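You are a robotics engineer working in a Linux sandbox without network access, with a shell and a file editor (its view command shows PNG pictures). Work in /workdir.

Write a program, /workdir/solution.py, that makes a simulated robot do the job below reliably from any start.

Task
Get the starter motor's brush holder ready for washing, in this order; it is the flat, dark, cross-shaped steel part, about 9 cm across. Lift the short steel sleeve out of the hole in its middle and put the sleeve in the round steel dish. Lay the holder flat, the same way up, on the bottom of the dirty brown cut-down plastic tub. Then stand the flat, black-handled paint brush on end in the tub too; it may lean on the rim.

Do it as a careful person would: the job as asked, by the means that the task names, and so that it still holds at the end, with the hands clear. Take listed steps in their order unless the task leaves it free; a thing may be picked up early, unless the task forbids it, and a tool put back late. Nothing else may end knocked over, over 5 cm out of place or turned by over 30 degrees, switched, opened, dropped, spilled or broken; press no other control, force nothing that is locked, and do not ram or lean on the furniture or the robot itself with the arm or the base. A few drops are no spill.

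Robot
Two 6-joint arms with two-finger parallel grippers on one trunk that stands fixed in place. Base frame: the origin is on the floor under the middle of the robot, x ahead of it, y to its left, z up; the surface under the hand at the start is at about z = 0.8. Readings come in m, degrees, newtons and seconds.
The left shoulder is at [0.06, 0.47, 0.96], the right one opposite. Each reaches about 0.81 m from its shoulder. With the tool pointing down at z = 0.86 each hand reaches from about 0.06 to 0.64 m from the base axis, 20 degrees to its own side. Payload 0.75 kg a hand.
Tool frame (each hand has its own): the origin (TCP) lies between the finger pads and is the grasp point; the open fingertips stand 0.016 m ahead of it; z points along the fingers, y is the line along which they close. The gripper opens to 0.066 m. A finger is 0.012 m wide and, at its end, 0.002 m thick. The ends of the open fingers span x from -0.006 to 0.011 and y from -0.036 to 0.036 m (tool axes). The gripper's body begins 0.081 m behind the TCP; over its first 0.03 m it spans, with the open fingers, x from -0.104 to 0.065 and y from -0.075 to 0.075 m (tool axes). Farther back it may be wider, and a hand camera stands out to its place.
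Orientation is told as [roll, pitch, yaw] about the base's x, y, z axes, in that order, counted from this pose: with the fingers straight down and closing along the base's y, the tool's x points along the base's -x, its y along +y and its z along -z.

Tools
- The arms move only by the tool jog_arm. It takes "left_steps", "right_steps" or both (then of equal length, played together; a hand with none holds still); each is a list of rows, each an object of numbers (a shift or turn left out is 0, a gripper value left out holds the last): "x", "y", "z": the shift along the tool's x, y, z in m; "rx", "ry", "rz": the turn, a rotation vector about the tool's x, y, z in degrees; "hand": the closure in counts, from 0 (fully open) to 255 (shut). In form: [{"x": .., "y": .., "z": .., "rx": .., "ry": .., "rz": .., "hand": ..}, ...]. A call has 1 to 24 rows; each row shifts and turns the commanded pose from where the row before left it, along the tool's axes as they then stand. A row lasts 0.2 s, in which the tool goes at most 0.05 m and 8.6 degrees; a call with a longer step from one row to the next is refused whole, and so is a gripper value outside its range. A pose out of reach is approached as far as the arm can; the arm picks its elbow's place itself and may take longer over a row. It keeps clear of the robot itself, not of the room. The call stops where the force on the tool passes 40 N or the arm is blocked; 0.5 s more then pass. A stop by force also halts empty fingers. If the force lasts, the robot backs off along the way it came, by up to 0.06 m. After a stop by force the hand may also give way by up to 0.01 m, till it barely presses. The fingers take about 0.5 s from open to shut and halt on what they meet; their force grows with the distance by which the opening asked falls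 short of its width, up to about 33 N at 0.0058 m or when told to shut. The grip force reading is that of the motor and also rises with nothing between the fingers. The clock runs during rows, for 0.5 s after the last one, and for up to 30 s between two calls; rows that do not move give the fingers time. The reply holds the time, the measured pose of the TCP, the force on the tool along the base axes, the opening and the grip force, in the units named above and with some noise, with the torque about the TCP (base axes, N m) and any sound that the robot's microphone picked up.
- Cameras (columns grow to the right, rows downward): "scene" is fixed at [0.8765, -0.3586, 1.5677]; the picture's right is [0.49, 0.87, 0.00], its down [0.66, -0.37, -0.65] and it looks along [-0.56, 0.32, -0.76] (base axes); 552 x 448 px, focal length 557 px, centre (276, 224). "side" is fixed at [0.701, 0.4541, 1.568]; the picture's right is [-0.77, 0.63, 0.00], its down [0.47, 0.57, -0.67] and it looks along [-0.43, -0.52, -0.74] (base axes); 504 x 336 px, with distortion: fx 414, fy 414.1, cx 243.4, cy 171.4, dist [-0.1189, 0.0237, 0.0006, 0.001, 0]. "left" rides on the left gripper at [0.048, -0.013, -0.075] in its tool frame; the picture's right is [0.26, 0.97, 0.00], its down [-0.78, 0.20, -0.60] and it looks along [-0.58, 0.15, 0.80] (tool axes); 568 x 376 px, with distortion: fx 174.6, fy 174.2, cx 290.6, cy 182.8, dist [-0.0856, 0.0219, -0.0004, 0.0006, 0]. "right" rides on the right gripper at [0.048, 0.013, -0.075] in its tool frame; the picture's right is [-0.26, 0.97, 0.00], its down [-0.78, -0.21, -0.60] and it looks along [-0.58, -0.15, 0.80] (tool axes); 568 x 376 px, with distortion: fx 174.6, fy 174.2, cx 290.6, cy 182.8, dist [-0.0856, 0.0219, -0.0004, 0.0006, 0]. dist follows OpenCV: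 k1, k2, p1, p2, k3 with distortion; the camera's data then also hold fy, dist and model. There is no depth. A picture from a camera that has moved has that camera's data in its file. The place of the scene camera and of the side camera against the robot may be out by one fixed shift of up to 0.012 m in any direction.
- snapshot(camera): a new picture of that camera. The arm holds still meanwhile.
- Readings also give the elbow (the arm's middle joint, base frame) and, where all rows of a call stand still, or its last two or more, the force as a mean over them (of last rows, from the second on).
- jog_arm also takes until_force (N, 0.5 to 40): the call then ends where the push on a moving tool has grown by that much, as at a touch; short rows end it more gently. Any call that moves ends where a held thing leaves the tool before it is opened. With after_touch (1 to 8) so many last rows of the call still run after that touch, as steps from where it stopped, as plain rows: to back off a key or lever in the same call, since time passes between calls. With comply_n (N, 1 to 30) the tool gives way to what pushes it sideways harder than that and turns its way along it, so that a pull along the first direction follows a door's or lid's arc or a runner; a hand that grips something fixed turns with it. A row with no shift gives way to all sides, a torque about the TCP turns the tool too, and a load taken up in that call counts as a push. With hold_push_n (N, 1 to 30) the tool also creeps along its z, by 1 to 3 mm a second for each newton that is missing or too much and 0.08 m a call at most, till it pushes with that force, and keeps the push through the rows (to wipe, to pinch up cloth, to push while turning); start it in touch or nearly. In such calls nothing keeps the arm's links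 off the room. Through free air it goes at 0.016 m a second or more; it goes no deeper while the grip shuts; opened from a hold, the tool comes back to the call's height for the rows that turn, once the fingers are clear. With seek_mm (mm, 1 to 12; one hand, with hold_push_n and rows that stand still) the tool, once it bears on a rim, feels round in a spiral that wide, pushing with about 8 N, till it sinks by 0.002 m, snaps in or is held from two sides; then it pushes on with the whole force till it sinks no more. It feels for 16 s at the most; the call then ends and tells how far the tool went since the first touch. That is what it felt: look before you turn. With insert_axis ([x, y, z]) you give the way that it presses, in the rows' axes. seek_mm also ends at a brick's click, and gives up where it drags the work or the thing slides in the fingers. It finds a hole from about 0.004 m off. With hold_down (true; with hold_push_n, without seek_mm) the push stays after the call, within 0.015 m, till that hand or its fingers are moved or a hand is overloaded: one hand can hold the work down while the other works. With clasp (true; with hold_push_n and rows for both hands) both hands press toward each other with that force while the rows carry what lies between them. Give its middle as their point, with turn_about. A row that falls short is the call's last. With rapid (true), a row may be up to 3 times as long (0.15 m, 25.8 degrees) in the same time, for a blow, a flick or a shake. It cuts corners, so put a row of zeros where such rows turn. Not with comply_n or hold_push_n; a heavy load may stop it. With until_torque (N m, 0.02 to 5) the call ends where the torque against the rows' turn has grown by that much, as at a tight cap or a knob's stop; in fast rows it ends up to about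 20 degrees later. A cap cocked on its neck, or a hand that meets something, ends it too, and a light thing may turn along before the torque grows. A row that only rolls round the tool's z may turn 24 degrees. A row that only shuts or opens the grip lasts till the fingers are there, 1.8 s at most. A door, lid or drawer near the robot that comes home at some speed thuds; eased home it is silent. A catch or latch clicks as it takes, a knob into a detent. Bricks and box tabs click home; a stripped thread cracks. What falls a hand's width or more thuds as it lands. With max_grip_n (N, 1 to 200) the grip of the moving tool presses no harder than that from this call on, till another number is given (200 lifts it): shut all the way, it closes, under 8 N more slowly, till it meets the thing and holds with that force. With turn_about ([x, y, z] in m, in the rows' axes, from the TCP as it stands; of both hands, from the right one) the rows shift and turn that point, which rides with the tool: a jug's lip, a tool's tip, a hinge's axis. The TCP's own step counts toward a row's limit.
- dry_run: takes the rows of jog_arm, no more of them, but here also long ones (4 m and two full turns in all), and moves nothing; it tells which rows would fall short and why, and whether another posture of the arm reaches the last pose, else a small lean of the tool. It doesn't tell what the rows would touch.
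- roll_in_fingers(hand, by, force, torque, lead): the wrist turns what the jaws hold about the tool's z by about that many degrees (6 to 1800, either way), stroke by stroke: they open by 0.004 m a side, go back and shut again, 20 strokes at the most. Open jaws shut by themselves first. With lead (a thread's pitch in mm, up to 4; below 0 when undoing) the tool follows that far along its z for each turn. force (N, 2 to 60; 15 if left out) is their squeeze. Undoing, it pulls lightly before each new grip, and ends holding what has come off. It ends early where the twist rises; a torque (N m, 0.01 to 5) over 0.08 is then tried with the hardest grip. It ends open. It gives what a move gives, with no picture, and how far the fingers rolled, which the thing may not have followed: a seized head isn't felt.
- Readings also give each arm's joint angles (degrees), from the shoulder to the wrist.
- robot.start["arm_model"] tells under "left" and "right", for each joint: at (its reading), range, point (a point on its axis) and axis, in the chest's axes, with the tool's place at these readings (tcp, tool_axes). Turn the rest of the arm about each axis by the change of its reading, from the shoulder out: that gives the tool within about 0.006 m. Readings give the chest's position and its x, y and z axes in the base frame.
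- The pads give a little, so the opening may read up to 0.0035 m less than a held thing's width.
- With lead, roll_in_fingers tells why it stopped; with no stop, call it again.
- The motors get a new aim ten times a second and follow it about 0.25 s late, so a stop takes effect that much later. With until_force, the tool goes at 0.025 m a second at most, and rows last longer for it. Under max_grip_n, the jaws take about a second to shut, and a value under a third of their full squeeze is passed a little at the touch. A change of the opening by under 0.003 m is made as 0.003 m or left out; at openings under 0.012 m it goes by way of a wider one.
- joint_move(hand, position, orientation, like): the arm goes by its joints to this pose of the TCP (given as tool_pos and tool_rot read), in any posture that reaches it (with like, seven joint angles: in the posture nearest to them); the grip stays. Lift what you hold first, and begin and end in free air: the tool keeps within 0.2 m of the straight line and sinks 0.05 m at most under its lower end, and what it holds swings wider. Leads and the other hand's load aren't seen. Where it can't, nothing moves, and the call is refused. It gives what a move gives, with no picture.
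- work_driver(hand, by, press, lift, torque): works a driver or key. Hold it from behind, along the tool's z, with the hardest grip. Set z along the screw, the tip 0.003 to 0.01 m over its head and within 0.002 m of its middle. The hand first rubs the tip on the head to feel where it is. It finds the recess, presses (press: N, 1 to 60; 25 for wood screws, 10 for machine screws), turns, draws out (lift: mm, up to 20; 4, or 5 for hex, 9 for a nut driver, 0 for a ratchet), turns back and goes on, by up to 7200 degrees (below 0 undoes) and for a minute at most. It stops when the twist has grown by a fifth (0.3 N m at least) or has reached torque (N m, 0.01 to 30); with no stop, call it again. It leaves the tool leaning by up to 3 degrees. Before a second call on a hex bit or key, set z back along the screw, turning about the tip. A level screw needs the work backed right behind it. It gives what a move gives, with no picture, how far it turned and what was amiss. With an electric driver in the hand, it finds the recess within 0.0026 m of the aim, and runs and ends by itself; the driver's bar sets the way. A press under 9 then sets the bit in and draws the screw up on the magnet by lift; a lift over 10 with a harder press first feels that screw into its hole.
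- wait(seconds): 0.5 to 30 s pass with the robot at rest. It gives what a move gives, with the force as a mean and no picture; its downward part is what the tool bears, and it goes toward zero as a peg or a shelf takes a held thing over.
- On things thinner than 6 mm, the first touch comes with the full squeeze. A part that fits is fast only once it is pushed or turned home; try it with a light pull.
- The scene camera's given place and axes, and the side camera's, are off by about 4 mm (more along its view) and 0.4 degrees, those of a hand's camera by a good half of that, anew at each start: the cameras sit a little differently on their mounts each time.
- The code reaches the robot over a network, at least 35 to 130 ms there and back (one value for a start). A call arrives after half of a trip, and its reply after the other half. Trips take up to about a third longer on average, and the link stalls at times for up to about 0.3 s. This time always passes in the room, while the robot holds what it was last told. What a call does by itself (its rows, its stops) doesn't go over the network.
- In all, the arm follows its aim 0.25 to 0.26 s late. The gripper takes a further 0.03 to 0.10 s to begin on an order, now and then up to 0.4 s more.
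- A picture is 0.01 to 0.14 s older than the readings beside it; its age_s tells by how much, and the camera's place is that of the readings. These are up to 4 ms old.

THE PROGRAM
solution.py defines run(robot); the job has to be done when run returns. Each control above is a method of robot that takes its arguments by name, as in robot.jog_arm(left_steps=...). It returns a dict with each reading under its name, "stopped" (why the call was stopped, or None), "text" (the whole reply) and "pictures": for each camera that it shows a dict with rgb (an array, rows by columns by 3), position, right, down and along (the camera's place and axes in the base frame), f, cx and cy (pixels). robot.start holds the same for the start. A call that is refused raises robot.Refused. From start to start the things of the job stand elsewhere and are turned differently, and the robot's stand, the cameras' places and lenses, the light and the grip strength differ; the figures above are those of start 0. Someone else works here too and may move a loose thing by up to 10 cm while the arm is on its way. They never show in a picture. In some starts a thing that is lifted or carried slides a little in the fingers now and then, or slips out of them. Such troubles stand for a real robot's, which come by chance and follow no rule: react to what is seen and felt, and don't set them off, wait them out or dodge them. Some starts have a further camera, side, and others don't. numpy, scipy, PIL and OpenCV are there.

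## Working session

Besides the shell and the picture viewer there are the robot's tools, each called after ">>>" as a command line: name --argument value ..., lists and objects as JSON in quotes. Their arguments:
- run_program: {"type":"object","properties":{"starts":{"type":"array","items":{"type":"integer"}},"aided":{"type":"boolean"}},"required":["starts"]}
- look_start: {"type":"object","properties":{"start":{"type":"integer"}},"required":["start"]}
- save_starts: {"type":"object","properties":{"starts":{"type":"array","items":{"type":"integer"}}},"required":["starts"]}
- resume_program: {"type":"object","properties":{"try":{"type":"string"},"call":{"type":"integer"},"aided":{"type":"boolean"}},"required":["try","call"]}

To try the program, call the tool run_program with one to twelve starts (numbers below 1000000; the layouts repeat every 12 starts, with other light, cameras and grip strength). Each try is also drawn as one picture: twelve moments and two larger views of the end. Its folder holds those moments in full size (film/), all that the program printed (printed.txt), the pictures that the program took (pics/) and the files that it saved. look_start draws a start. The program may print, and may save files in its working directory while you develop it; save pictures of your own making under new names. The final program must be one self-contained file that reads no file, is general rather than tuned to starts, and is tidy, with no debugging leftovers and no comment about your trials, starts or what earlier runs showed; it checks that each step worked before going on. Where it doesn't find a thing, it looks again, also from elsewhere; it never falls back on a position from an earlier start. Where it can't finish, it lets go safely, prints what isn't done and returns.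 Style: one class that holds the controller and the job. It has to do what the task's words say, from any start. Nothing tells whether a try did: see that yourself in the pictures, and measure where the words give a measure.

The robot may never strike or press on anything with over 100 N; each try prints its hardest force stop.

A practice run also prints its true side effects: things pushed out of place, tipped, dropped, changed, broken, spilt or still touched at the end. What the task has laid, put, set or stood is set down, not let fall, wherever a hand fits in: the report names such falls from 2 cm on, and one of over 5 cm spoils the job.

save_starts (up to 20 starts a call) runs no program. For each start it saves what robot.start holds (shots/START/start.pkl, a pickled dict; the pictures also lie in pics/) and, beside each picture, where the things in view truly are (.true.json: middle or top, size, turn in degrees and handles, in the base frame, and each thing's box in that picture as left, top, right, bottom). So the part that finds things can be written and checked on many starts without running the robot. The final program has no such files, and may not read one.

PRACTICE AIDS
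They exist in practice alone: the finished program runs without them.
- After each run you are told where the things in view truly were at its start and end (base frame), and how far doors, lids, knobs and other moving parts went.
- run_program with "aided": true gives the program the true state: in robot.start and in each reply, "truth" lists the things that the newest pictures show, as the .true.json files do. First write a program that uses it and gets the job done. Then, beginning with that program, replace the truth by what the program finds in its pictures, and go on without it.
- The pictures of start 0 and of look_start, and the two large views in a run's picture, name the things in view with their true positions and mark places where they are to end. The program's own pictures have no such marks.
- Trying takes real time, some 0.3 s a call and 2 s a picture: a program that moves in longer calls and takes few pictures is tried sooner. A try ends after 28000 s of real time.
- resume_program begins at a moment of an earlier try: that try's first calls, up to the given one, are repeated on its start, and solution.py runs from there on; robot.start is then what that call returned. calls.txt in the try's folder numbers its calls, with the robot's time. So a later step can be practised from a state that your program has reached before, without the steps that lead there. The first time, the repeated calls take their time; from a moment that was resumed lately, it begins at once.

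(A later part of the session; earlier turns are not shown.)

View /tmp/a.png

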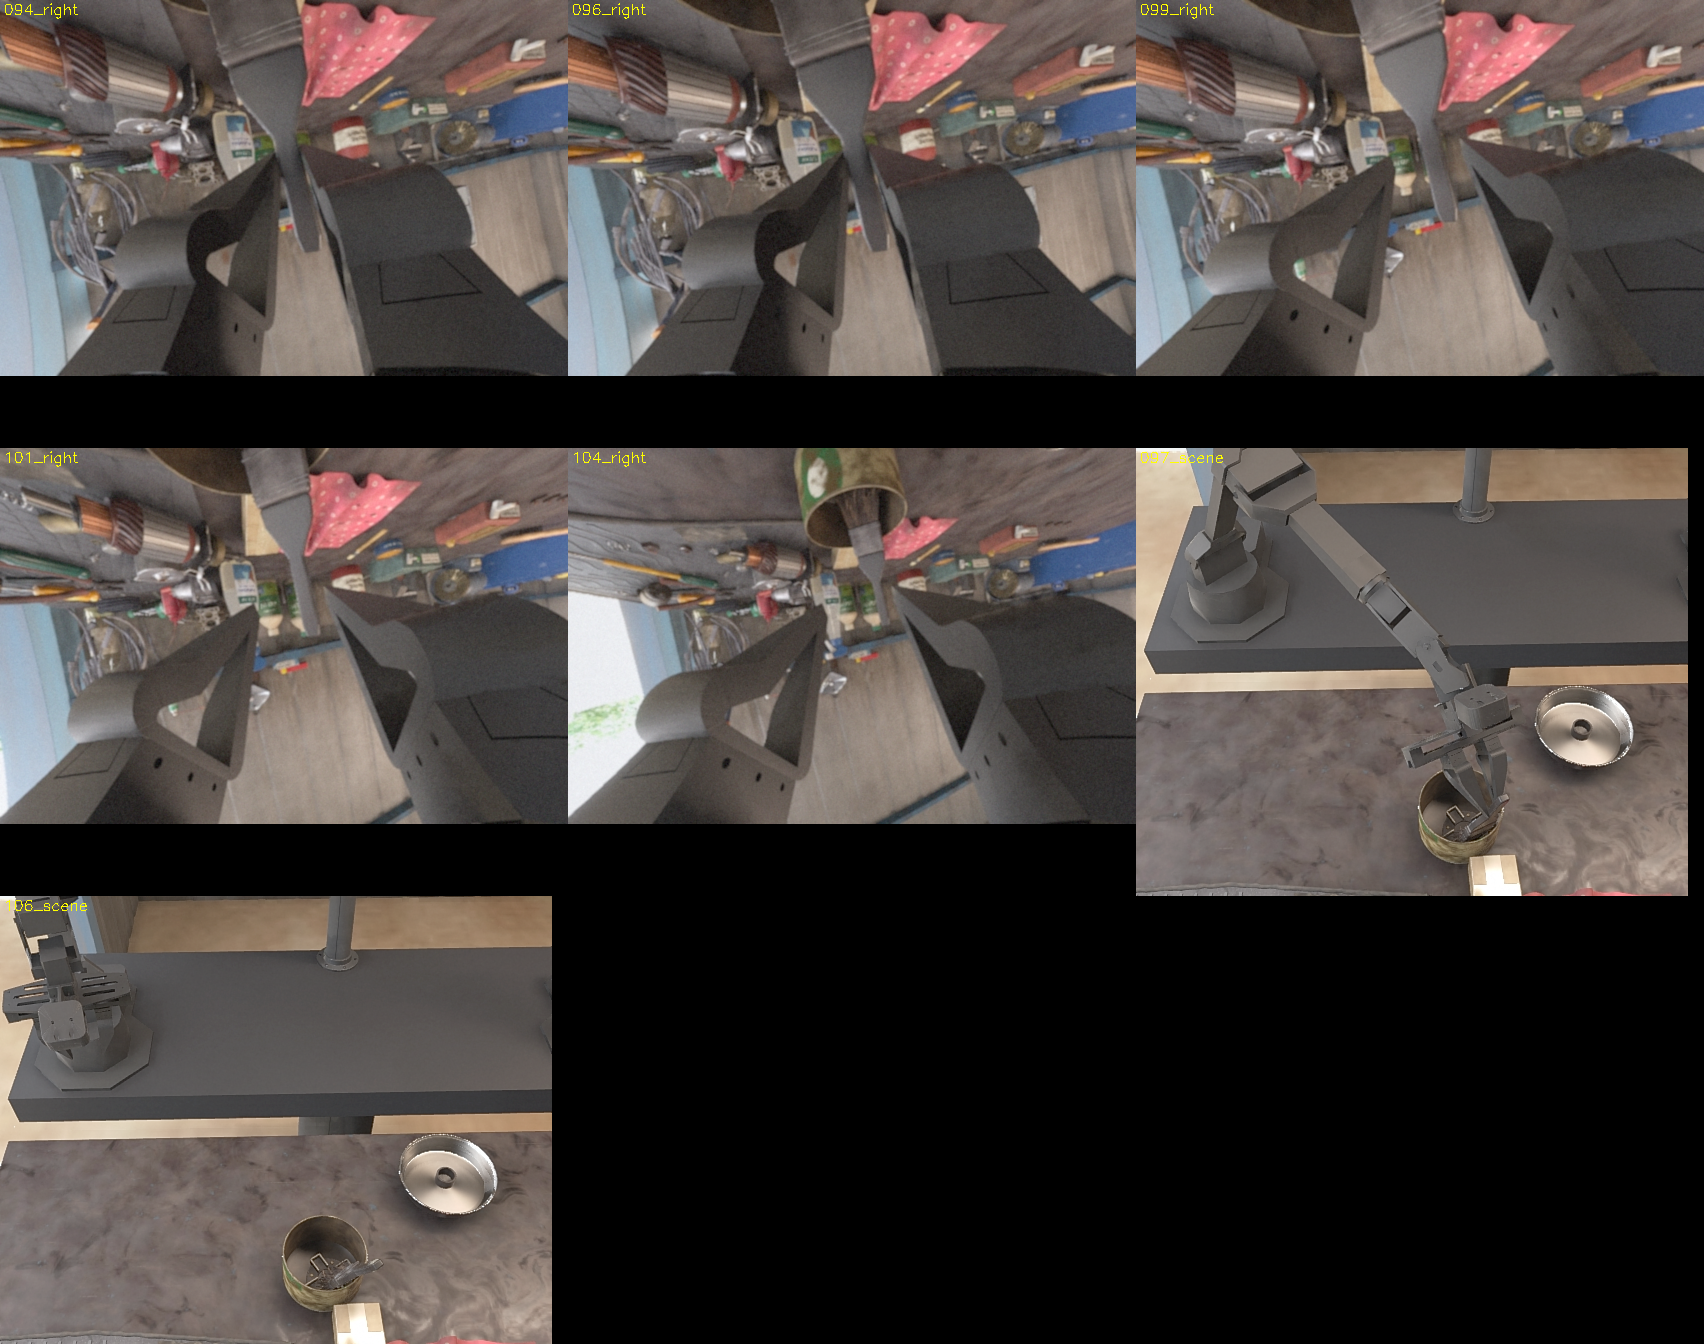

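```bash
cd /workdir && cat src/00_head.py src/10_init.py src/20_arm.py
```

```text
"""Get a starter motor's brush holder ready for washing.

The sleeve goes from the holder into the steel dish, the holder into the tub, and the paint
brush is stood in the tub after it. Things are found by matching their edges: roughly in the
fixed cameras, then exactly in the camera of the hand that is about to touch them, which
cancels the error of that arm's readings. Poses are 4 x 4 matrices in the base frame, lengths
are in metres and angles in degrees. A hand's pose is that of the point between its finger tips.
"""
from types import SimpleNamespace

import cv2
import numpy as np
from scipy import ndimage
from scipy.spatial.transform import Rotation

TABLE = 0.8
BENCH = (0.20, 0.72, -0.52, 0.46)       # x and y range in which things are looked for
SIDE = {"left": -1, "right": 1}
JOINTS = [0, 1, 3, 4, 5, 6]             # the readings that belong to real joints
TIPS = np.array([0.0035, 0.0, 0.016])   # the finger tips in the tool frame
OPEN = 0.066

SLEEVE = SimpleNamespace(radius=0.015, wall=0.0026, height=0.018)
HOLDER = SimpleNamespace(inner=0.0152, outer=0.0368, half=0.0086, wall=0.0016, height=0.0128)
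TUB = SimpleNamespace(radius=0.0555, height=0.074, floor=0.004, floor_radius=0.053)
DISH = SimpleNamespace(radius=0.0745, height=0.042, floor=0.013, floor_radius=0.062)
BRUSH = SimpleNamespace(length=0.197, width=0.042, thickness=0.013, handle=0.014)


def shift(x=0.0, y=0.0, z=0.0):
    pose = np.eye(4)
    pose[:3, 3] = x, y, z
    return pose


def turn(axes, *angles):
    """Turns about the named axes, each about the axis as the turns before left it."""
    pose = np.eye(4)
    pose[:3, :3] = Rotation.from_euler(axes.upper(), np.squeeze(angles), degrees=True).as_matrix()
    return pose


def nudge(step):
    """The pose for a shift and a rotation vector."""
    pose = shift(*step[:3])
    pose[:3, :3] = Rotation.from_rotvec(step[3:], degrees=True).as_matrix()
    return pose


def between(first, second):
    """The shift and rotation vector from one pose to another, in the first one's axes."""
    change = np.linalg.inv(first) @ second
    return np.r_[change[:3, 3], Rotation.from_matrix(change[:3, :3]).as_rotvec(degrees=True)]


def apply(pose, points):
    return np.asarray(points) @ pose[:3, :3].T + pose[:3, 3]


def bearing(vector):
    return np.degrees(np.arctan2(vector[1], vector[0]))


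def wrap(angle):
    return (angle + 180) % 360 - 180


def slope(pose):
    """How far a pose's z axis is from upright."""
    return np.degrees(np.arccos(np.clip(pose[2, 2], -1, 1)))


def pointing(heading, tilt):
    """A hand that points down, with its fingers swung forward along the heading by tilt."""
    return turn("zy", heading, 180 - tilt)


def line(start, end, count, width=0.0):
    """Samples of an edge, as rows of point, direction and width (above 0 for a bright strip)."""
    start, end = np.array(start, float), np.array(end, float)
    along = (end - start) / np.linalg.norm(end - start)
    return np.array([np.r_[point, along, width] for point in np.linspace(start, end, count)])


def ring(radius, height, count, width=0.0):
    angles = np.linspace(0, 2 * np.pi, count, endpoint=False)
    return np.array([[radius * np.cos(a), radius * np.sin(a), height, -np.sin(a), np.cos(a), 0, width]
                     for a in angles])


def placed(pose, edges):
    return np.c_[apply(pose, edges[:, :3]), edges[:, 3:6] @ pose[:3, :3].T, edges[:, 6]]


class Unfinished(Exception):
    """A step of the job cannot be completed."""


class WashJob:
    """Controls both arms and does the job."""

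    def __init__(self, robot):
        self.robot = robot
        self.reading = robot.start
        self.shapes = self.make_shapes()
        self.arms = {name: self.make_arm(name) for name in SIDE}
        self.fixed_cameras = [name for name in robot.start["pictures"] if name not in SIDE]

    # ---------------------------------------------------------------- arms

    def make_arm(self, name):
        start = self.robot.start
        model = start["arm_model"][name]
        shoulder, elbow, wrist = (np.array(model["point"][i]) for i in (1, 3, 5))
        upper = np.linalg.norm(elbow - shoulder)
        arm = SimpleNamespace(
            name=name, side=SIDE[name], shoulder=shoulder + start["chest position"], upper=upper,
            crank=np.degrees(np.arccos((elbow - shoulder)[2] / upper)) - model["at"][1],
            fore=np.linalg.norm(wrist - elbow),
            to_tips=TIPS + [0, 0, np.linalg.norm(model["tcp"] - wrist)],
            limits=np.array(model["range"])[JOINTS],
            lag_up=np.array([-0.2, -0.55, -0.6, -0.1, -0.05, -0.3]),
            lag_down=np.array([0.1, 1.7, 0.1, 0.2, 0.55, 0.3]),
            way=np.zeros(6), grip=OPEN)
        arm.aim = self.joints(arm)
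        arm.given_mount = np.linalg.inv(self.hand(arm)) @ self.camera_pose(start["pictures"][name])
        arm.mount = arm.given_mount.copy()
        return arm

    def hand(self, arm):
        """The hand's pose as it is read."""
        roll, pitch, yaw = self.reading[f"{arm.name}_tool_rot"]
        return shift(*self.reading[f"{arm.name}_tool_pos"]) @ turn("zyx", yaw, pitch, roll) \
            @ turn("y", 180) @ shift(*TIPS)

    def joints(self, arm):
        return np.array(self.reading[f"{arm.name}_joint angles"], float)[JOINTS]

    def width(self, arm):
        return self.reading[f"{arm.name}_width"]

    @staticmethod
    def forward(arm, q):
        waist = shift(*arm.shoulder) @ turn("z", arm.side * q[0])
        elbow = waist @ turn("y", q[1] + arm.crank) @ shift(z=arm.upper) @ turn("y", q[2] - arm.crank)
        return elbow @ shift(z=arm.fore) @ turn("zyz", arm.side * q[3], q[4], arm.side * q[5]) \
            @ shift(*arm.to_tips)

    @staticmethod
    def inverse(arm, pose):
        """The joint angles for a hand pose, elbow up; beyond its reach the arm is stretched."""
        wrist = apply(pose, -arm.to_tips) - arm.shoulder
        cosine = (wrist @ wrist - arm.upper ** 2 - arm.fore ** 2) / (2 * arm.upper * arm.fore)
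        bend = np.arccos(np.clip(cosine, -1, 1))
        upper = np.arctan2(np.hypot(*wrist[:2]), wrist[2]) \
            - np.arctan2(arm.fore * np.sin(bend), arm.upper + arm.fore * np.cos(bend))
        upper, bend = np.degrees([upper, bend])
        rest = turn("zy", bearing(wrist), upper + bend).T @ pose
        return np.array([arm.side * bearing(wrist), upper - arm.crank, bend + arm.crank,
                         arm.side * bearing(rest[:2, 2]), slope(rest),
                         arm.side * bearing([-rest[2, 0], rest[2, 1]])])

    def drive(self, arm, path, opening=None, touching=False, **options):
        """Lead the joints along a path, each aimed ahead by what its friction holds it back."""
        before = self.joints(arm)
        path = np.array(path, float)
        steps = np.diff(np.vstack([before, path]), axis=0)
        way, aims = arm.way.copy(), []
        for index, (q, step) in enumerate(zip(path, steps)):
            ahead = path[min(index + 1, len(path) - 1)] - (q - step)
            way = np.where(np.abs(ahead) > 0.06, np.sign(ahead), way if index else 0)
            lag = (arm.lag_up + arm.lag_down + way * (arm.lag_up - arm.lag_down)) / 2
            if index == 0:
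                aims.append(before - lag)
            aims.append(q - lag)
        self.send(arm, aims + aims[-1:], opening, **options)
        after = self.joints(arm)
        if not (touching or self.reading["stopped"]):
            moved = (after - before) * way > 0.15
            moved |= np.abs(steps).sum(0) > 4
            moved &= np.abs(after - path[-1]) < 1.0
            for lag, sign in ((arm.lag_up, 1), (arm.lag_down, -1)):
                lag += np.where(moved & (way == sign), 0.5 * (after - arm.aim - lag), 0)
        arm.way = way

    def send(self, arm, aims, opening=None, **options):
        """Turn joint aims into rows of jog_arm and play them."""
        rows, last = [], self.forward(arm, arm.aim) @ shift(*-TIPS)
        for aim in aims:
            goal = self.forward(arm, aim) @ shift(*-TIPS)
            step = between(last, goal)
            count = int(max(np.linalg.norm(step[:3]) / 0.048, np.linalg.norm(step[3:]) / 8.4)) + 1
            for left in range(count, 0, -1):
                step = between(last, goal) / left
                rows.append(dict(zip(("x", "y", "z", "rx", "ry", "rz"), map(float, step))))
                last = last @ nudge(step)
        if opening is not None:
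            arm.grip = opening
            rows[0]["hand"] = float(np.clip(255 * (1 - opening / OPEN), 0, 255))
        arm.aim = np.array(aims[-1])
        for first in range(0, len(rows), 24):
            self.reading = self.robot.jog_arm(**{f"{arm.name}_steps": rows[first:first + 24]}, **options)
            if self.reading["stopped"]:
                arm.aim = self.joints(arm)
                break

    def straight(self, arm, goal, pace=0.02, **options):
        """Move the hand along a straight line, by pace in each row."""
        start = self.forward(arm, self.joints(arm))
        step = between(start, goal)
        count = int(max(np.linalg.norm(step[:3]) / pace, np.linalg.norm(step[3:]) / 5)) + 1
        path = [self.inverse(arm, start @ nudge(step * k / count)) for k in range(1, count + 1)]
        self.drive(arm, path, **options)

    def swing(self, arm, goal, pace=0.035, **options):
        """Move the hand through free air with all joints turning evenly."""
        start, end = self.joints(arm), self.inverse(arm, goal)
        poses = [self.forward(arm, q) for q in np.linspace(start, end, 7)]
        steps = np.array([between(a, b) for a, b in zip(poses, poses[1:])])
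        count = int(6 * max(np.linalg.norm(steps[:, :3], axis=1).max() / pace,
                            np.linalg.norm(steps[:, 3:], axis=1).max() / 7.5)) + 1
        self.drive(arm, np.linspace(start, end, count + 1)[1:], **options)
```

```bash
cd /workdir && cat src/30_vision.py
```

```text
    # ---------------------------------------------------------------- vision

    @staticmethod
    def make_shapes():
        """The edges of each thing; its origin lies in the middle of what it stands on."""
        side, end, top = HOLDER.half - HOLDER.wall / 2, HOLDER.outer - HOLDER.wall / 2, HOLDER.height
        box = np.vstack([line((0.018, y, top), (end - 0.002, y, top), 8, HOLDER.wall) for y in (-side, side)]
                        + [line((end, 0.002 - side, top), (end, side - 0.002, top), 6, HOLDER.wall)])
        outline = [((-0.090, 0.0075), (-0.030, 0.0062), 16), ((-0.022, 0.008), (0.001, 0.0185), 8),
                   ((0.007, 0.020), (0.013, 0.020), 3), ((0.019, 0.021), (0.050, 0.021), 10)]
        brush = [line((a[0], s * a[1], 0.011), (b[0], s * b[1], 0.011), count)
                 for a, b, count in outline for s in (-1, 1)]
        brush += [line((x, -half, 0.012), (x, half, 0.012), count)
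                  for x, half, count in ((-0.0985, 0.003, 3), (0.0155, 0.018, 10), (0.0535, 0.018, 6))]
        return {
            "holder": np.vstack([placed(turn("z", angle), box) for angle in (0, 90, 180, 270)]),
            "sleeve": ring(SLEEVE.radius - SLEEVE.wall / 2, SLEEVE.height, 36, SLEEVE.wall),
            "tub": ring(TUB.radius, TUB.height, 90, 0.0016),
            "dish": ring(DISH.radius, DISH.height, 90),
            "brush": np.vstack(brush),
        }

    @staticmethod
    def finger_edges(opening):
        """The edges of both fingers that their own camera sees."""
        edges = []
        for s in (-1, 1):
            def inner(x, lean, back):
                return x + lean * back, s * (opening / 2 + 0.1033 * back), -back

            def outer(back):
                return 0.0048 + 0.205 * back, s * (opening / 2 + 0.0024 + 0.429 * back), -back

            edges += [line(inner(-0.005, -0.363, 0.003), inner(-0.005, -0.363, 0.06), 20),
                      line(inner(-0.003, 0, 0), inner(0.003, 0, 0), 5),
                      line(inner(0.005, 0.193, 0.008), inner(0.005, 0.193, 0.045), 12),
                      line(outer(0.003), outer(0.036), 14),
                      line(inner(0.0052, -0.367, 0.026), inner(0.0052, -0.367, 0.057), 10),
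                      line(inner(-0.0047, 0.195, 0.026), inner(-0.0047, 0.195, 0.047), 10)]
        return np.vstack(edges)

    @staticmethod
    def finger_corners(opening, s):
        """Sections of one finger from its tip to its root, four corners each."""
        sections = ((0, -0.005, 0.005, 0.0024), (0.05, -0.0235, 0.015, 0.024), (0.058, -0.026, 0.0235, 0.027),
                    (0.064, -0.028, 0.026, 0.028), (0.072, -0.029, 0.024, 0.028), (0.09, -0.023, 0.019, 0.028))
        return np.array([[(x, s * (opening / 2 + y), -back) for x in (rear, front) for y in (0.1033 * back, thick)]
                         for back, rear, front, thick in sections])

    @staticmethod
    def camera_pose(picture):
        pose = shift(*picture["position"])
        axes = np.array([picture[key] for key in ("right", "down", "along")], float).T
        pose[:3, :3] = Rotation.from_matrix(axes).as_matrix()
        return pose

    def make_view(self, camera, picture):
        """A picture with its camera's pose and lens, and a mask of what the fingers leave free."""
        rgb = np.asarray(picture["rgb"], np.float32)
        view = SimpleNamespace(
            pose=self.camera_pose(picture), image=np.sqrt(rgb + 4), free=np.ones(rgb.shape[:2], np.uint8),
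            focal=np.array([picture["f"], picture.get("fy", picture["f"])]),
            centre=np.array([picture["cx"], picture["cy"]]) - 0.5,
            lens=np.array(picture.get("dist", np.zeros(5)), float), hand=None)
        if camera in SIDE:
            arm = self.arms[camera]
            view.hand = view.pose @ np.linalg.inv(arm.given_mount)
            view.pose = view.hand @ arm.mount
            for s in (-1, 1):
                corners = self.finger_corners(self.width(arm), s)
                for near, far in zip(corners, corners[1:]):
                    points = np.linspace(near, far, 6).reshape(-1, 3)
                    pixels, ahead = self.project(view, apply(view.hand, points))
                    if ahead.sum() > 2:
                        cv2.fillConvexPoly(view.free, cv2.convexHull(pixels[ahead].round().astype(np.int32)), 0)
            view.free[-len(rgb) // 4:] = 0
        view.free[[0, -1]] = view.free[:, [0, -1]] = 0
        view.free = cv2.erode(view.free, np.ones((5, 5), np.uint8))
        return view

    def look(self, camera):
        return self.make_view(camera, self.robot.snapshot(camera=camera)["pictures"][camera])

    @staticmethod
    def project(view, points):
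        """The pixels of points, and which of the points lie within the lens's field."""
        local = (points - view.pose[:3, 3]) @ view.pose[:3, :3]
        ahead = local[..., 2] > np.hypot(local[..., 0], local[..., 1]) / 3
        x, y = (np.where(ahead, local[..., i] / np.maximum(local[..., 2], 1e-6), 3) for i in (0, 1))
        k1, k2, p1, p2, k3 = view.lens
        r = x * x + y * y
        gain = 1 + r * (k1 + r * (k2 + r * k3))
        bent = np.stack([x * gain + 2 * p1 * x * y + p2 * (r + 2 * x * x),
                         y * gain + 2 * p2 * x * y + p1 * (r + 2 * y * y)], -1)
        return bent * view.focal + view.centre, ahead

    @staticmethod
    def sample(image, pixels, method=cv2.INTER_LINEAR):
        pixels = pixels.astype(np.float32)
        return cv2.remap(image, pixels[..., 0], pixels[..., 1], method)

    def shown(self, view, points):
        pixels, ahead = self.project(view, points)
        return ahead & (self.sample(view.free, pixels[None], cv2.INTER_NEAREST)[0] > 0)

    def search(self, view, edges, plane, area, yaws, cell, keep=3):
        """The poses on a plane at which a shape's edges run most like those in the picture."""
        margin = int(np.hypot(edges[:, 0], edges[:, 1]).max() / cell) + 2
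        xs, ys = (np.arange(low - margin * cell, high + margin * cell, cell) for low, high in (area[:2], area[2:]))
        grid = apply(plane, np.stack(np.broadcast_arrays(xs[None], ys[:, None], np.median(edges[:, 2])), -1))
        pixels, ahead = self.project(view, grid)
        free = cv2.erode(self.sample(view.free, pixels, cv2.INTER_NEAREST) * ahead, np.ones((3, 3), np.uint8))
        if not free.any():
            return []
        zoom = np.median(np.linalg.norm(np.diff(pixels, axis=1), axis=-1)[free[:, 1:] > 0])
        flat = self.sample(cv2.GaussianBlur(view.image, (0, 0), max(0.5, 0.5 * zoom)), pixels)
        gx, gy = cv2.Scharr(flat, -1, 1, 0), cv2.Scharr(flat, -1, 0, 1)
        xx, yy, xy = (cv2.GaussianBlur(part.sum(-1), (0, 0), 0.9) for part in (gx * gx, gy * gy, gx * gy))
        weight = free / (xx + yy + 3 * np.median((xx + yy)[free > 0]) + 1e-6)
        fields = np.stack([(yy - xx) * weight, -2 * xy * weight, free]).astype(np.float32)
        rows, columns = len(ys) - 2 * margin, len(xs) - 2 * margin
        best, best_yaw = np.full((rows, columns), -1, np.float32), np.zeros((rows, columns))
        for yaw in yaws:
            total, count = np.zeros((2, rows, columns), np.float32)
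            for x, y, _, dx, dy, _, _ in placed(turn("z", yaw), edges):
                row, column = margin + int(round(y / cell)), margin + int(round(x / cell))
                part = fields[:, row:row + rows, column:column + columns]
                total += part[0] * np.float32(dx * dx - dy * dy) + part[1] * np.float32(2 * dx * dy)
                count += part[2]
            score = total / np.maximum(count, 0.7 * len(edges))
            best_yaw[score > best] = yaw
            best = np.maximum(best, score)
        peaks = np.argwhere(best == ndimage.maximum_filter(best, 9))
        peaks = sorted(map(tuple, peaks), key=lambda peak: -best[peak])[:keep]
        return [(float(best[r, c]), plane @ shift(xs[margin + c], ys[margin + r]) @ turn("z", best_yaw[r, c]))
                for r, c in peaks]

    def match(self, view, edges, span):
        """For each edge sample: where it should be seen, its normal there, how far along that
        normal the picture's strongest such edge lies within span pixels, and its strength."""
        pixels = self.project(view, edges[:, :3])[0]
        along = self.project(view, edges[:, :3] + 1e-4 * edges[:, 3:6])[0] - pixels
        along /= np.linalg.norm(along, axis=1, keepdims=True) + 1e-12
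        normal = along[:, ::-1] * [1, -1]
        thickness = view.focal[0] * edges[:, 6] / np.linalg.norm(edges[:, :3] - view.pose[:3, 3], axis=1)
        gap = np.where(edges[:, 6] > 0, np.maximum(1.6, 0.6 * thickness + 0.9), 0.8)[:, None]
        offsets = np.arange(-span, span + 0.01, 0.25)

        def profile(extra):
            points = pixels[:, None] + normal[:, None] * (offsets + extra)[..., None]
            return sum(self.sample(view.image, points + k * along[:, None], cv2.INTER_CUBIC) for k in (-1.5, 0, 1.5)) / 3

        low, middle, high = profile(-gap), profile(0 * gap), profile(gap)
        strip = (middle - (low + high) / 2 - 0.25 * np.abs(high - low)).mean(-1)
        step = np.sqrt(((high - low) ** 2).mean(-1))
        response = ndimage.gaussian_filter1d(np.where(edges[:, 6:] > 0, strip, step), 2, axis=1)
        index = (response * (1 - 0.4 * (offsets / span) ** 2)).argmax(1)
        return pixels, normal, offsets[index], response[np.arange(len(edges)), index]

    def refine(self, view, edges, pose, sigma, spans=(4, 3, 2, 2, 1.5), rest=None):
        """Fit a shape's pose to a picture. sigma tells how far each of its six freedoms may
        plausibly lie from the pose rest. Gives the pose and the share of edges that were found."""
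        rest = pose if rest is None else rest
        sigma = np.array(sigma, float)
        probes = np.diag([1e-4] * 3 + [0.05] * 3)
        for span in spans:
            seen = edges[self.shown(view, apply(pose, edges[:, :3]))]
            if len(seen) < 0.25 * len(edges):
                return pose, 0.0
            pixels, normal, offset, strength = self.match(view, placed(pose, seen), span)
            slopes = np.array([((self.project(view, apply(pose @ nudge(probe), seen[:, :3]))[0] - pixels) * normal)
                               .sum(1) / probe.sum() for probe in probes]).T * sigma
            trust = np.clip(strength / (np.median(strength) + 1e-6), 0.01, 1) * min(1, 40 / len(seen))
            away, step = between(rest, pose) / sigma, np.zeros(6)
            for scale in (span, span / 2, 0.6, 0.5, 0.5):
                weights = trust / (0.16 * (1 + ((offset - slopes @ step) / scale) ** 2))
                step = np.linalg.solve(slopes.T * weights @ slopes + np.eye(6), slopes.T * weights @ offset - away)
            pose = pose @ nudge(step * sigma)
        offset = self.match(view, placed(pose, seen), 4)[2]
        return pose, float((np.abs(offset) <= 1).sum() / max(len(seen), 0.6 * len(edges)))

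    def calibrate(self, arm, pictures):
        """Find where the hand's camera sits from how it sees its own open fingers."""
        edges = self.finger_edges(self.width(arm))
        views = [self.make_view(arm.name, picture) for picture in pictures]
        view = views[0]
        view.free[:] = 1
        view.image = np.mean([other.image for other in views], axis=0)
        starts = [view.hand @ shift(x, y) for x in (-0.003, 0, 0.003) for y in (-0.003, 0, 0.003)]
        pose, share = max((self.refine(view, edges, start, [0.004] * 3 + [0.2] * 3, rest=view.hand)
                           for start in starts), key=lambda fit: fit[1])
        if share > 0.5:
            arm.mount = np.linalg.inv(pose) @ view.pose
        return share
```

```bash
cd /workdir && cat dev/build.sh dev/dbg.py && ls dev runs && cat dev/e5.py
```

```text
#!/bin/bash
# build.sh [experiment file]
cd /workdir; cat src/*.py > dev/core.py; if [ -n "$1" ]; then cat dev/core.py dev/dbg.py "$1" > solution.py; else cp dev/core.py solution.py; fi


import pickle
np.set_printoptions(precision=1,suppress=True,linewidth=200)
def fmt(p): return f"{(p[:3,3]*1e3).round(1)} yaw {bearing(p[:2,0]):.1f} slope {slope(p):.1f}"
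class Dev(WashJob):
    LOG=[];TR={}
    def truth(s,n):
        for t in s.robot.start['truth']: s.TR.setdefault(t['name'],t)
        for t in s.reading.get('truth',[]): s.TR[t['name']]=t
        return s.TR[n]
    def drive(s,arm,path,opening=None,touching=False,**o):
        b=s.joints(arm);super().drive(arm,path,opening,touching,**o)
        s.LOG.append(dict(arm=arm.name,before=b,goal=np.array(path[-1]),aim=arm.aim.copy(),after=s.joints(arm),way=arm.way.copy(),touch=touching,stopped=s.reading['stopped'],n=len(path),F=s.reading[arm.name+'_contact_force'],up=arm.lag_up.copy(),down=arm.lag_down.copy()))
        pickle.dump(s.LOG,open('log.pkl','wb'))
    def now(s,*names):
        for t in s.reading.get('truth',[]):
            if t['name'] in names: print('    TRUE',t['name'],t['centre'],'yaw',t['yaw'],'tilt',t.get('tilt'),t.get('foot_top_z'))
    def tpose(s,n):
        t=s.truth(n);return shift(*t['centre'][:2],TABLE)@turn('z',t['yaw'])
    def rep(s,arm,goal,tag=''):
        h=s.hand(arm);r=s.reading
        print(f"{tag:10s} t{r['time']:.0f} err {(h[:3,3]-goal[:3,3])*1e3} {between(goal,h)[3:]} dq {(s.joints(arm)-s.inverse(arm,goal)).round(1)} q3 {s.joints(arm)[2]:.0f} F {r[arm.name+'_contact_force']} w {s.width(arm)} {r[arm.name+'_finger_force']} {r['stopped'] or ''}")
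    def st(s,arm,goal,tag='',**k): s.straight(arm,goal,**k);s.rep(arm,goal,tag)
    def sw(s,arm,goal,tag='',**k): s.swing(arm,goal,**k);s.rep(arm,goal,tag)
    def trk(s,arm,name,guess,r=.02,yaws=range(-8,9,4),v=None,sig=(.02,.02,.006,3,3,10)):
        v=v or s.look(arm.name);c=[]
        for dz in(-.005,0,.005):
            c+=s.search(v,s.shapes[name],guess@shift(z=dz),(-r,r,-r,r),yaws,.0012,1)
        sc,p=max(c,key=lambda a:a[0]);p,sh=s.refine(v,s.shapes[name],p,sig)
        print('   see',name,f'{sc:.2f}/{sh:.2f}',fmt(p));return p
    def hold(s,arm,opening,n=4,**k):
        s.send(arm,[arm.aim]*n,opening,**k);print('   grip',opening,'->',s.width(arm),s.reading[arm.name+'_finger_force'],s.reading['stopped'] or '')
    def cal(s):
        for a in s.arms.values(): print('cal',s.calibrate(a,[s.robot.start['pictures'][a.name]]),a.mount[:3,3]*1e3)
    def sleeve_out(s):
        L,R=s.arms['left'],s.arms['right']
        s.swing(R,shift(.28,-.40,1.03)@pointing(15,0))
        H=s.tpose('brush holder');H=shift(*H[:3,3])
        G=lambda z:H@shift(z=z)@pointing(-90,22)
        s.swing(L,G(.09),opening=0.046);H=s.trk(L,'holder',H)
        s.straight(L,G(.03),pace=.012);H=s.trk(L,'holder',H)
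        s.straight(L,G(.009),pace=.003,touching=True)
        s.hold(L,0,6,max_grip_n=15)
        s.straight(L,G(.04),pace=.004);s.straight(L,G(.09))
        D=s.tpose('steel parts dish');D=shift(*D[:3,3])
        P=lambda z:D@shift(z=z)@pointing(-45,22)
        s.swing(L,P(.09));s.straight(L,P(.035));s.straight(L,P(.021),pace=.004,touching=True)
        s.hold(L,.045);s.straight(L,P(.09))
        s.swing(L,shift(.28,.40,1.03)@pointing(-15,0));s.look('scene');s.now('keeper sleeve','brush holder')
    def tl(s,n):
        t=s.truth(n);return f"tilt {t['tilt']} z {t['centre'][2]:.3f}"
dev:
an1.py
an2.py
base.py
build.sh
clear.py
clear2.py
core.py
crop.py
dbg.py
e1.py
e2.py
e3.py
e4.py
e5.py
e6.py
e7.py
fing.py
fitf.py
fith.py
kin.py
lst.py
mnt.py
mont.py
scal.py
t_cal.py
t_scene.py
vis.py
zm.py

runs:
002_start0
003_start0
004_start0
005_start8
006_start0
006_start2
006_start5
006_start8
007_start0
007_start5
008_start2
008_start8
def run(robot):
    s=Dev(robot);s.cal();L,R=s.arms['left'],s.arms['right']
    s.sw(R,shift(.28,-.40,1.03)@pointing(15,0),'park')
    H=s.tpose('brush holder');H=shift(*H[:3,3])
    G=lambda z:H@shift(z=z)@pointing(-90,22)
    s.sw(L,G(.09),'above',opening=0.046);H=s.trk(L,'holder',H)
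    s.st(L,G(.035),'near',pace=.012);H=s.trk(L,'holder',H)
    s.st(L,G(.022),'nearer',pace=.004);H=s.trk(L,'holder',H)
    s.st(L,G(.008),'in',pace=.003,touching=True);H=s.trk(L,'holder',H);print('tip in holder',(np.linalg.inv(H)@s.hand(L))[:3,3]*1e3)
    s.hold(L,0,6,max_grip_n=15);s.now('keeper sleeve','brush holder')
    s.st(L,G(.04),'lift',pace=.004)
    s.st(L,G(.09),'lift');s.look('left');s.now('keeper sleeve','brush holder')
    D=s.tpose('steel parts dish');D=shift(*D[:3,3])
    P=lambda z:D@shift(z=z)@pointing(-45,22)
    s.sw(L,P(.09),'dish');D=s.trk(L,'dish',D,yaws=[0])
    s.st(L,P(.035),'low');s.st(L,P(.019),'down',pace=.004,touching=True);s.now('keeper sleeve')
    s.hold(L,.045);s.st(L,P(.09),'up');s.look('left');s.now('keeper sleeve')
    s.sw(L,shift(.28,.40,1.03)@pointing(-15,0),'park')
    s.look('scene')
    # holder
    H=s.tpose('brush holder');H=shift(*H[:3,3]);t=28
    g=shift(.029,0,.007)@pointing(0,t)@turn('z',180)
    G=lambda z,b=0:H@shift(-b,0,z)@g
    s.sw(R,G(.09,.04),'above',opening=.036);H=s.trk(R,'holder',H)
    s.st(R,G(.045,.03),'near',pace=.012);H=s.trk(R,'holder',H)
    s.st(R,G(.018,.005),'nearer',pace=.006);H=s.trk(R,'holder',H)
    s.st(R,G(0),'in',pace=.003,touching=True);H=s.trk(R,'holder',H);print('tip in holder',(np.linalg.inv(H)@s.hand(R))[:3,3]*1e3)
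    s.hold(R,0,6,max_grip_n=200);s.now('brush holder');H=s.trk(R,'holder',H);inh=np.linalg.inv(s.hand(R))@H
    for z in (.015,.03,.05,.07,.095):
        s.st(R,G(z),'lift',pace=.005);s.now('brush holder','cut-down tub')
        if z in(.03,.095): s.look('right')
    s.look('scene')
    if s.width(R)<.005: return
    T=s.tpose('cut-down tub');T=shift(*T[:3,3]);rad=bearing(T[:3,3]-R.shoulder)
    T=T@turn('z',rad-10)
    P=lambda x,z:T@shift(x,0,z+.004)@g
    print(s.inverse(R,P(.006,0)),s.inverse(R,P(-.008,.07)))
    s.sw(R,P(-.03,.09),'tub');T=s.trk(R,'tub',T,yaws=[0],sig=(.02,.02,.006,3,3,.01));s.now('brush holder','cut-down tub')
    s.st(R,P(-.008,.075),'rim',pace=.008);T=s.trk(R,'tub',T,yaws=[0],sig=(.02,.02,.006,3,3,.01));s.now('brush holder','cut-down tub')
    s.st(R,P(-.002,.035),'mid',pace=.008);T=s.trk(R,'tub',T,yaws=[0],sig=(.02,.02,.006,3,3,.01));s.now('brush holder','cut-down tub')
    s.st(R,P(.005,.012),'low',pace=.005,touching=True);s.trk(R,'tub',T,yaws=[0],sig=(.02,.02,.006,3,3,.01));s.now('brush holder','cut-down tub')
    s.st(R,P(.006,-.003),'down',pace=.004,touching=True);s.trk(R,'tub',T,yaws=[0],sig=(.02,.02,.006,3,3,.01));s.look('scene');s.now('brush holder','cut-down tub')
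    s.hold(R,.023);s.look('right');s.now('brush holder','cut-down tub')
    s.st(R,P(-.002,.035),'up',pace=.006,touching=True);s.st(R,P(-.02,.09),'up');s.trk(R,'holder',T@shift(.006,0,.004));s.now('brush holder','cut-down tub')
    # brush
    B=s.tpose('paint brush');al=22
    g=shift(-.04,0,.005)@pointing(0,al)@turn('z',180)
    G=lambda z,b=0:B@shift(b,0,z)@g
    print(s.inverse(R,G(0)))
    s.sw(R,G(.14,.03),'above',opening=.04);B=s.trk(R,'brush',B)
    s.st(R,G(.06,.02),'near',pace=.015);B=s.trk(R,'brush',B)
    s.st(R,G(.02),'nearer',pace=.008);B=s.trk(R,'brush',B)
    s.st(R,G(0),'in',pace=.004,touching=True);B=s.trk(R,'brush',B);print('tip in brush',(np.linalg.inv(B)@s.hand(R))[:3,3]*1e3)
    s.hold(R,0,6);s.now('paint brush');B=s.trk(R,'brush',B);inh=np.linalg.inv(s.hand(R))@B
    s.st(R,G(.05),'lift',pace=.01);s.st(R,G(.16),'lift');h=s.trk(R,'brush',s.hand(R)@inh);s.now('paint brush');print('in hand',between(s.hand(R)@inh,h)*[1e3,1e3,1e3,1,1,1])
    T=shift(*T[:2,3],TABLE)@turn('z',rad-15)
    P=lambda x,z,lean=13:T@shift(x,0,.017+z)@turn('y',lean)@turn('z',180)@turn('y',90)@shift(-.0985,0,-.0065)@g
    print(s.inverse(R,P(.02,0)))
    s.sw(R,P(-.11,.08),'back');T2=s.trk(R,'tub',T,yaws=[0],sig=(.02,.02,.006,3,3,.01));s.now('paint brush','cut-down tub')
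    s.st(R,P(.01,.075),'over');s.look('right');s.look('scene');s.now('paint brush','cut-down tub')
    s.st(R,P(.02,.02),'mid',pace=.01);s.look('right');s.now('paint brush','cut-down tub')
    s.st(R,P(.022,-.006),'down',pace=.004,touching=True);s.look('right');s.look('scene');s.now('paint brush','cut-down tub')
    s.hold(R,.04);s.look('right');s.now('paint brush','cut-down tub')
    s.st(R,s.hand(R)@shift(z=-.05),'away',pace=.01);s.look('right');s.st(R,P(-.14,.02),'away');s.look('right');s.now('paint brush','cut-down tub')
    s.sw(R,shift(.28,-.40,1.03)@pointing(15,0),'park');s.look('scene')
```

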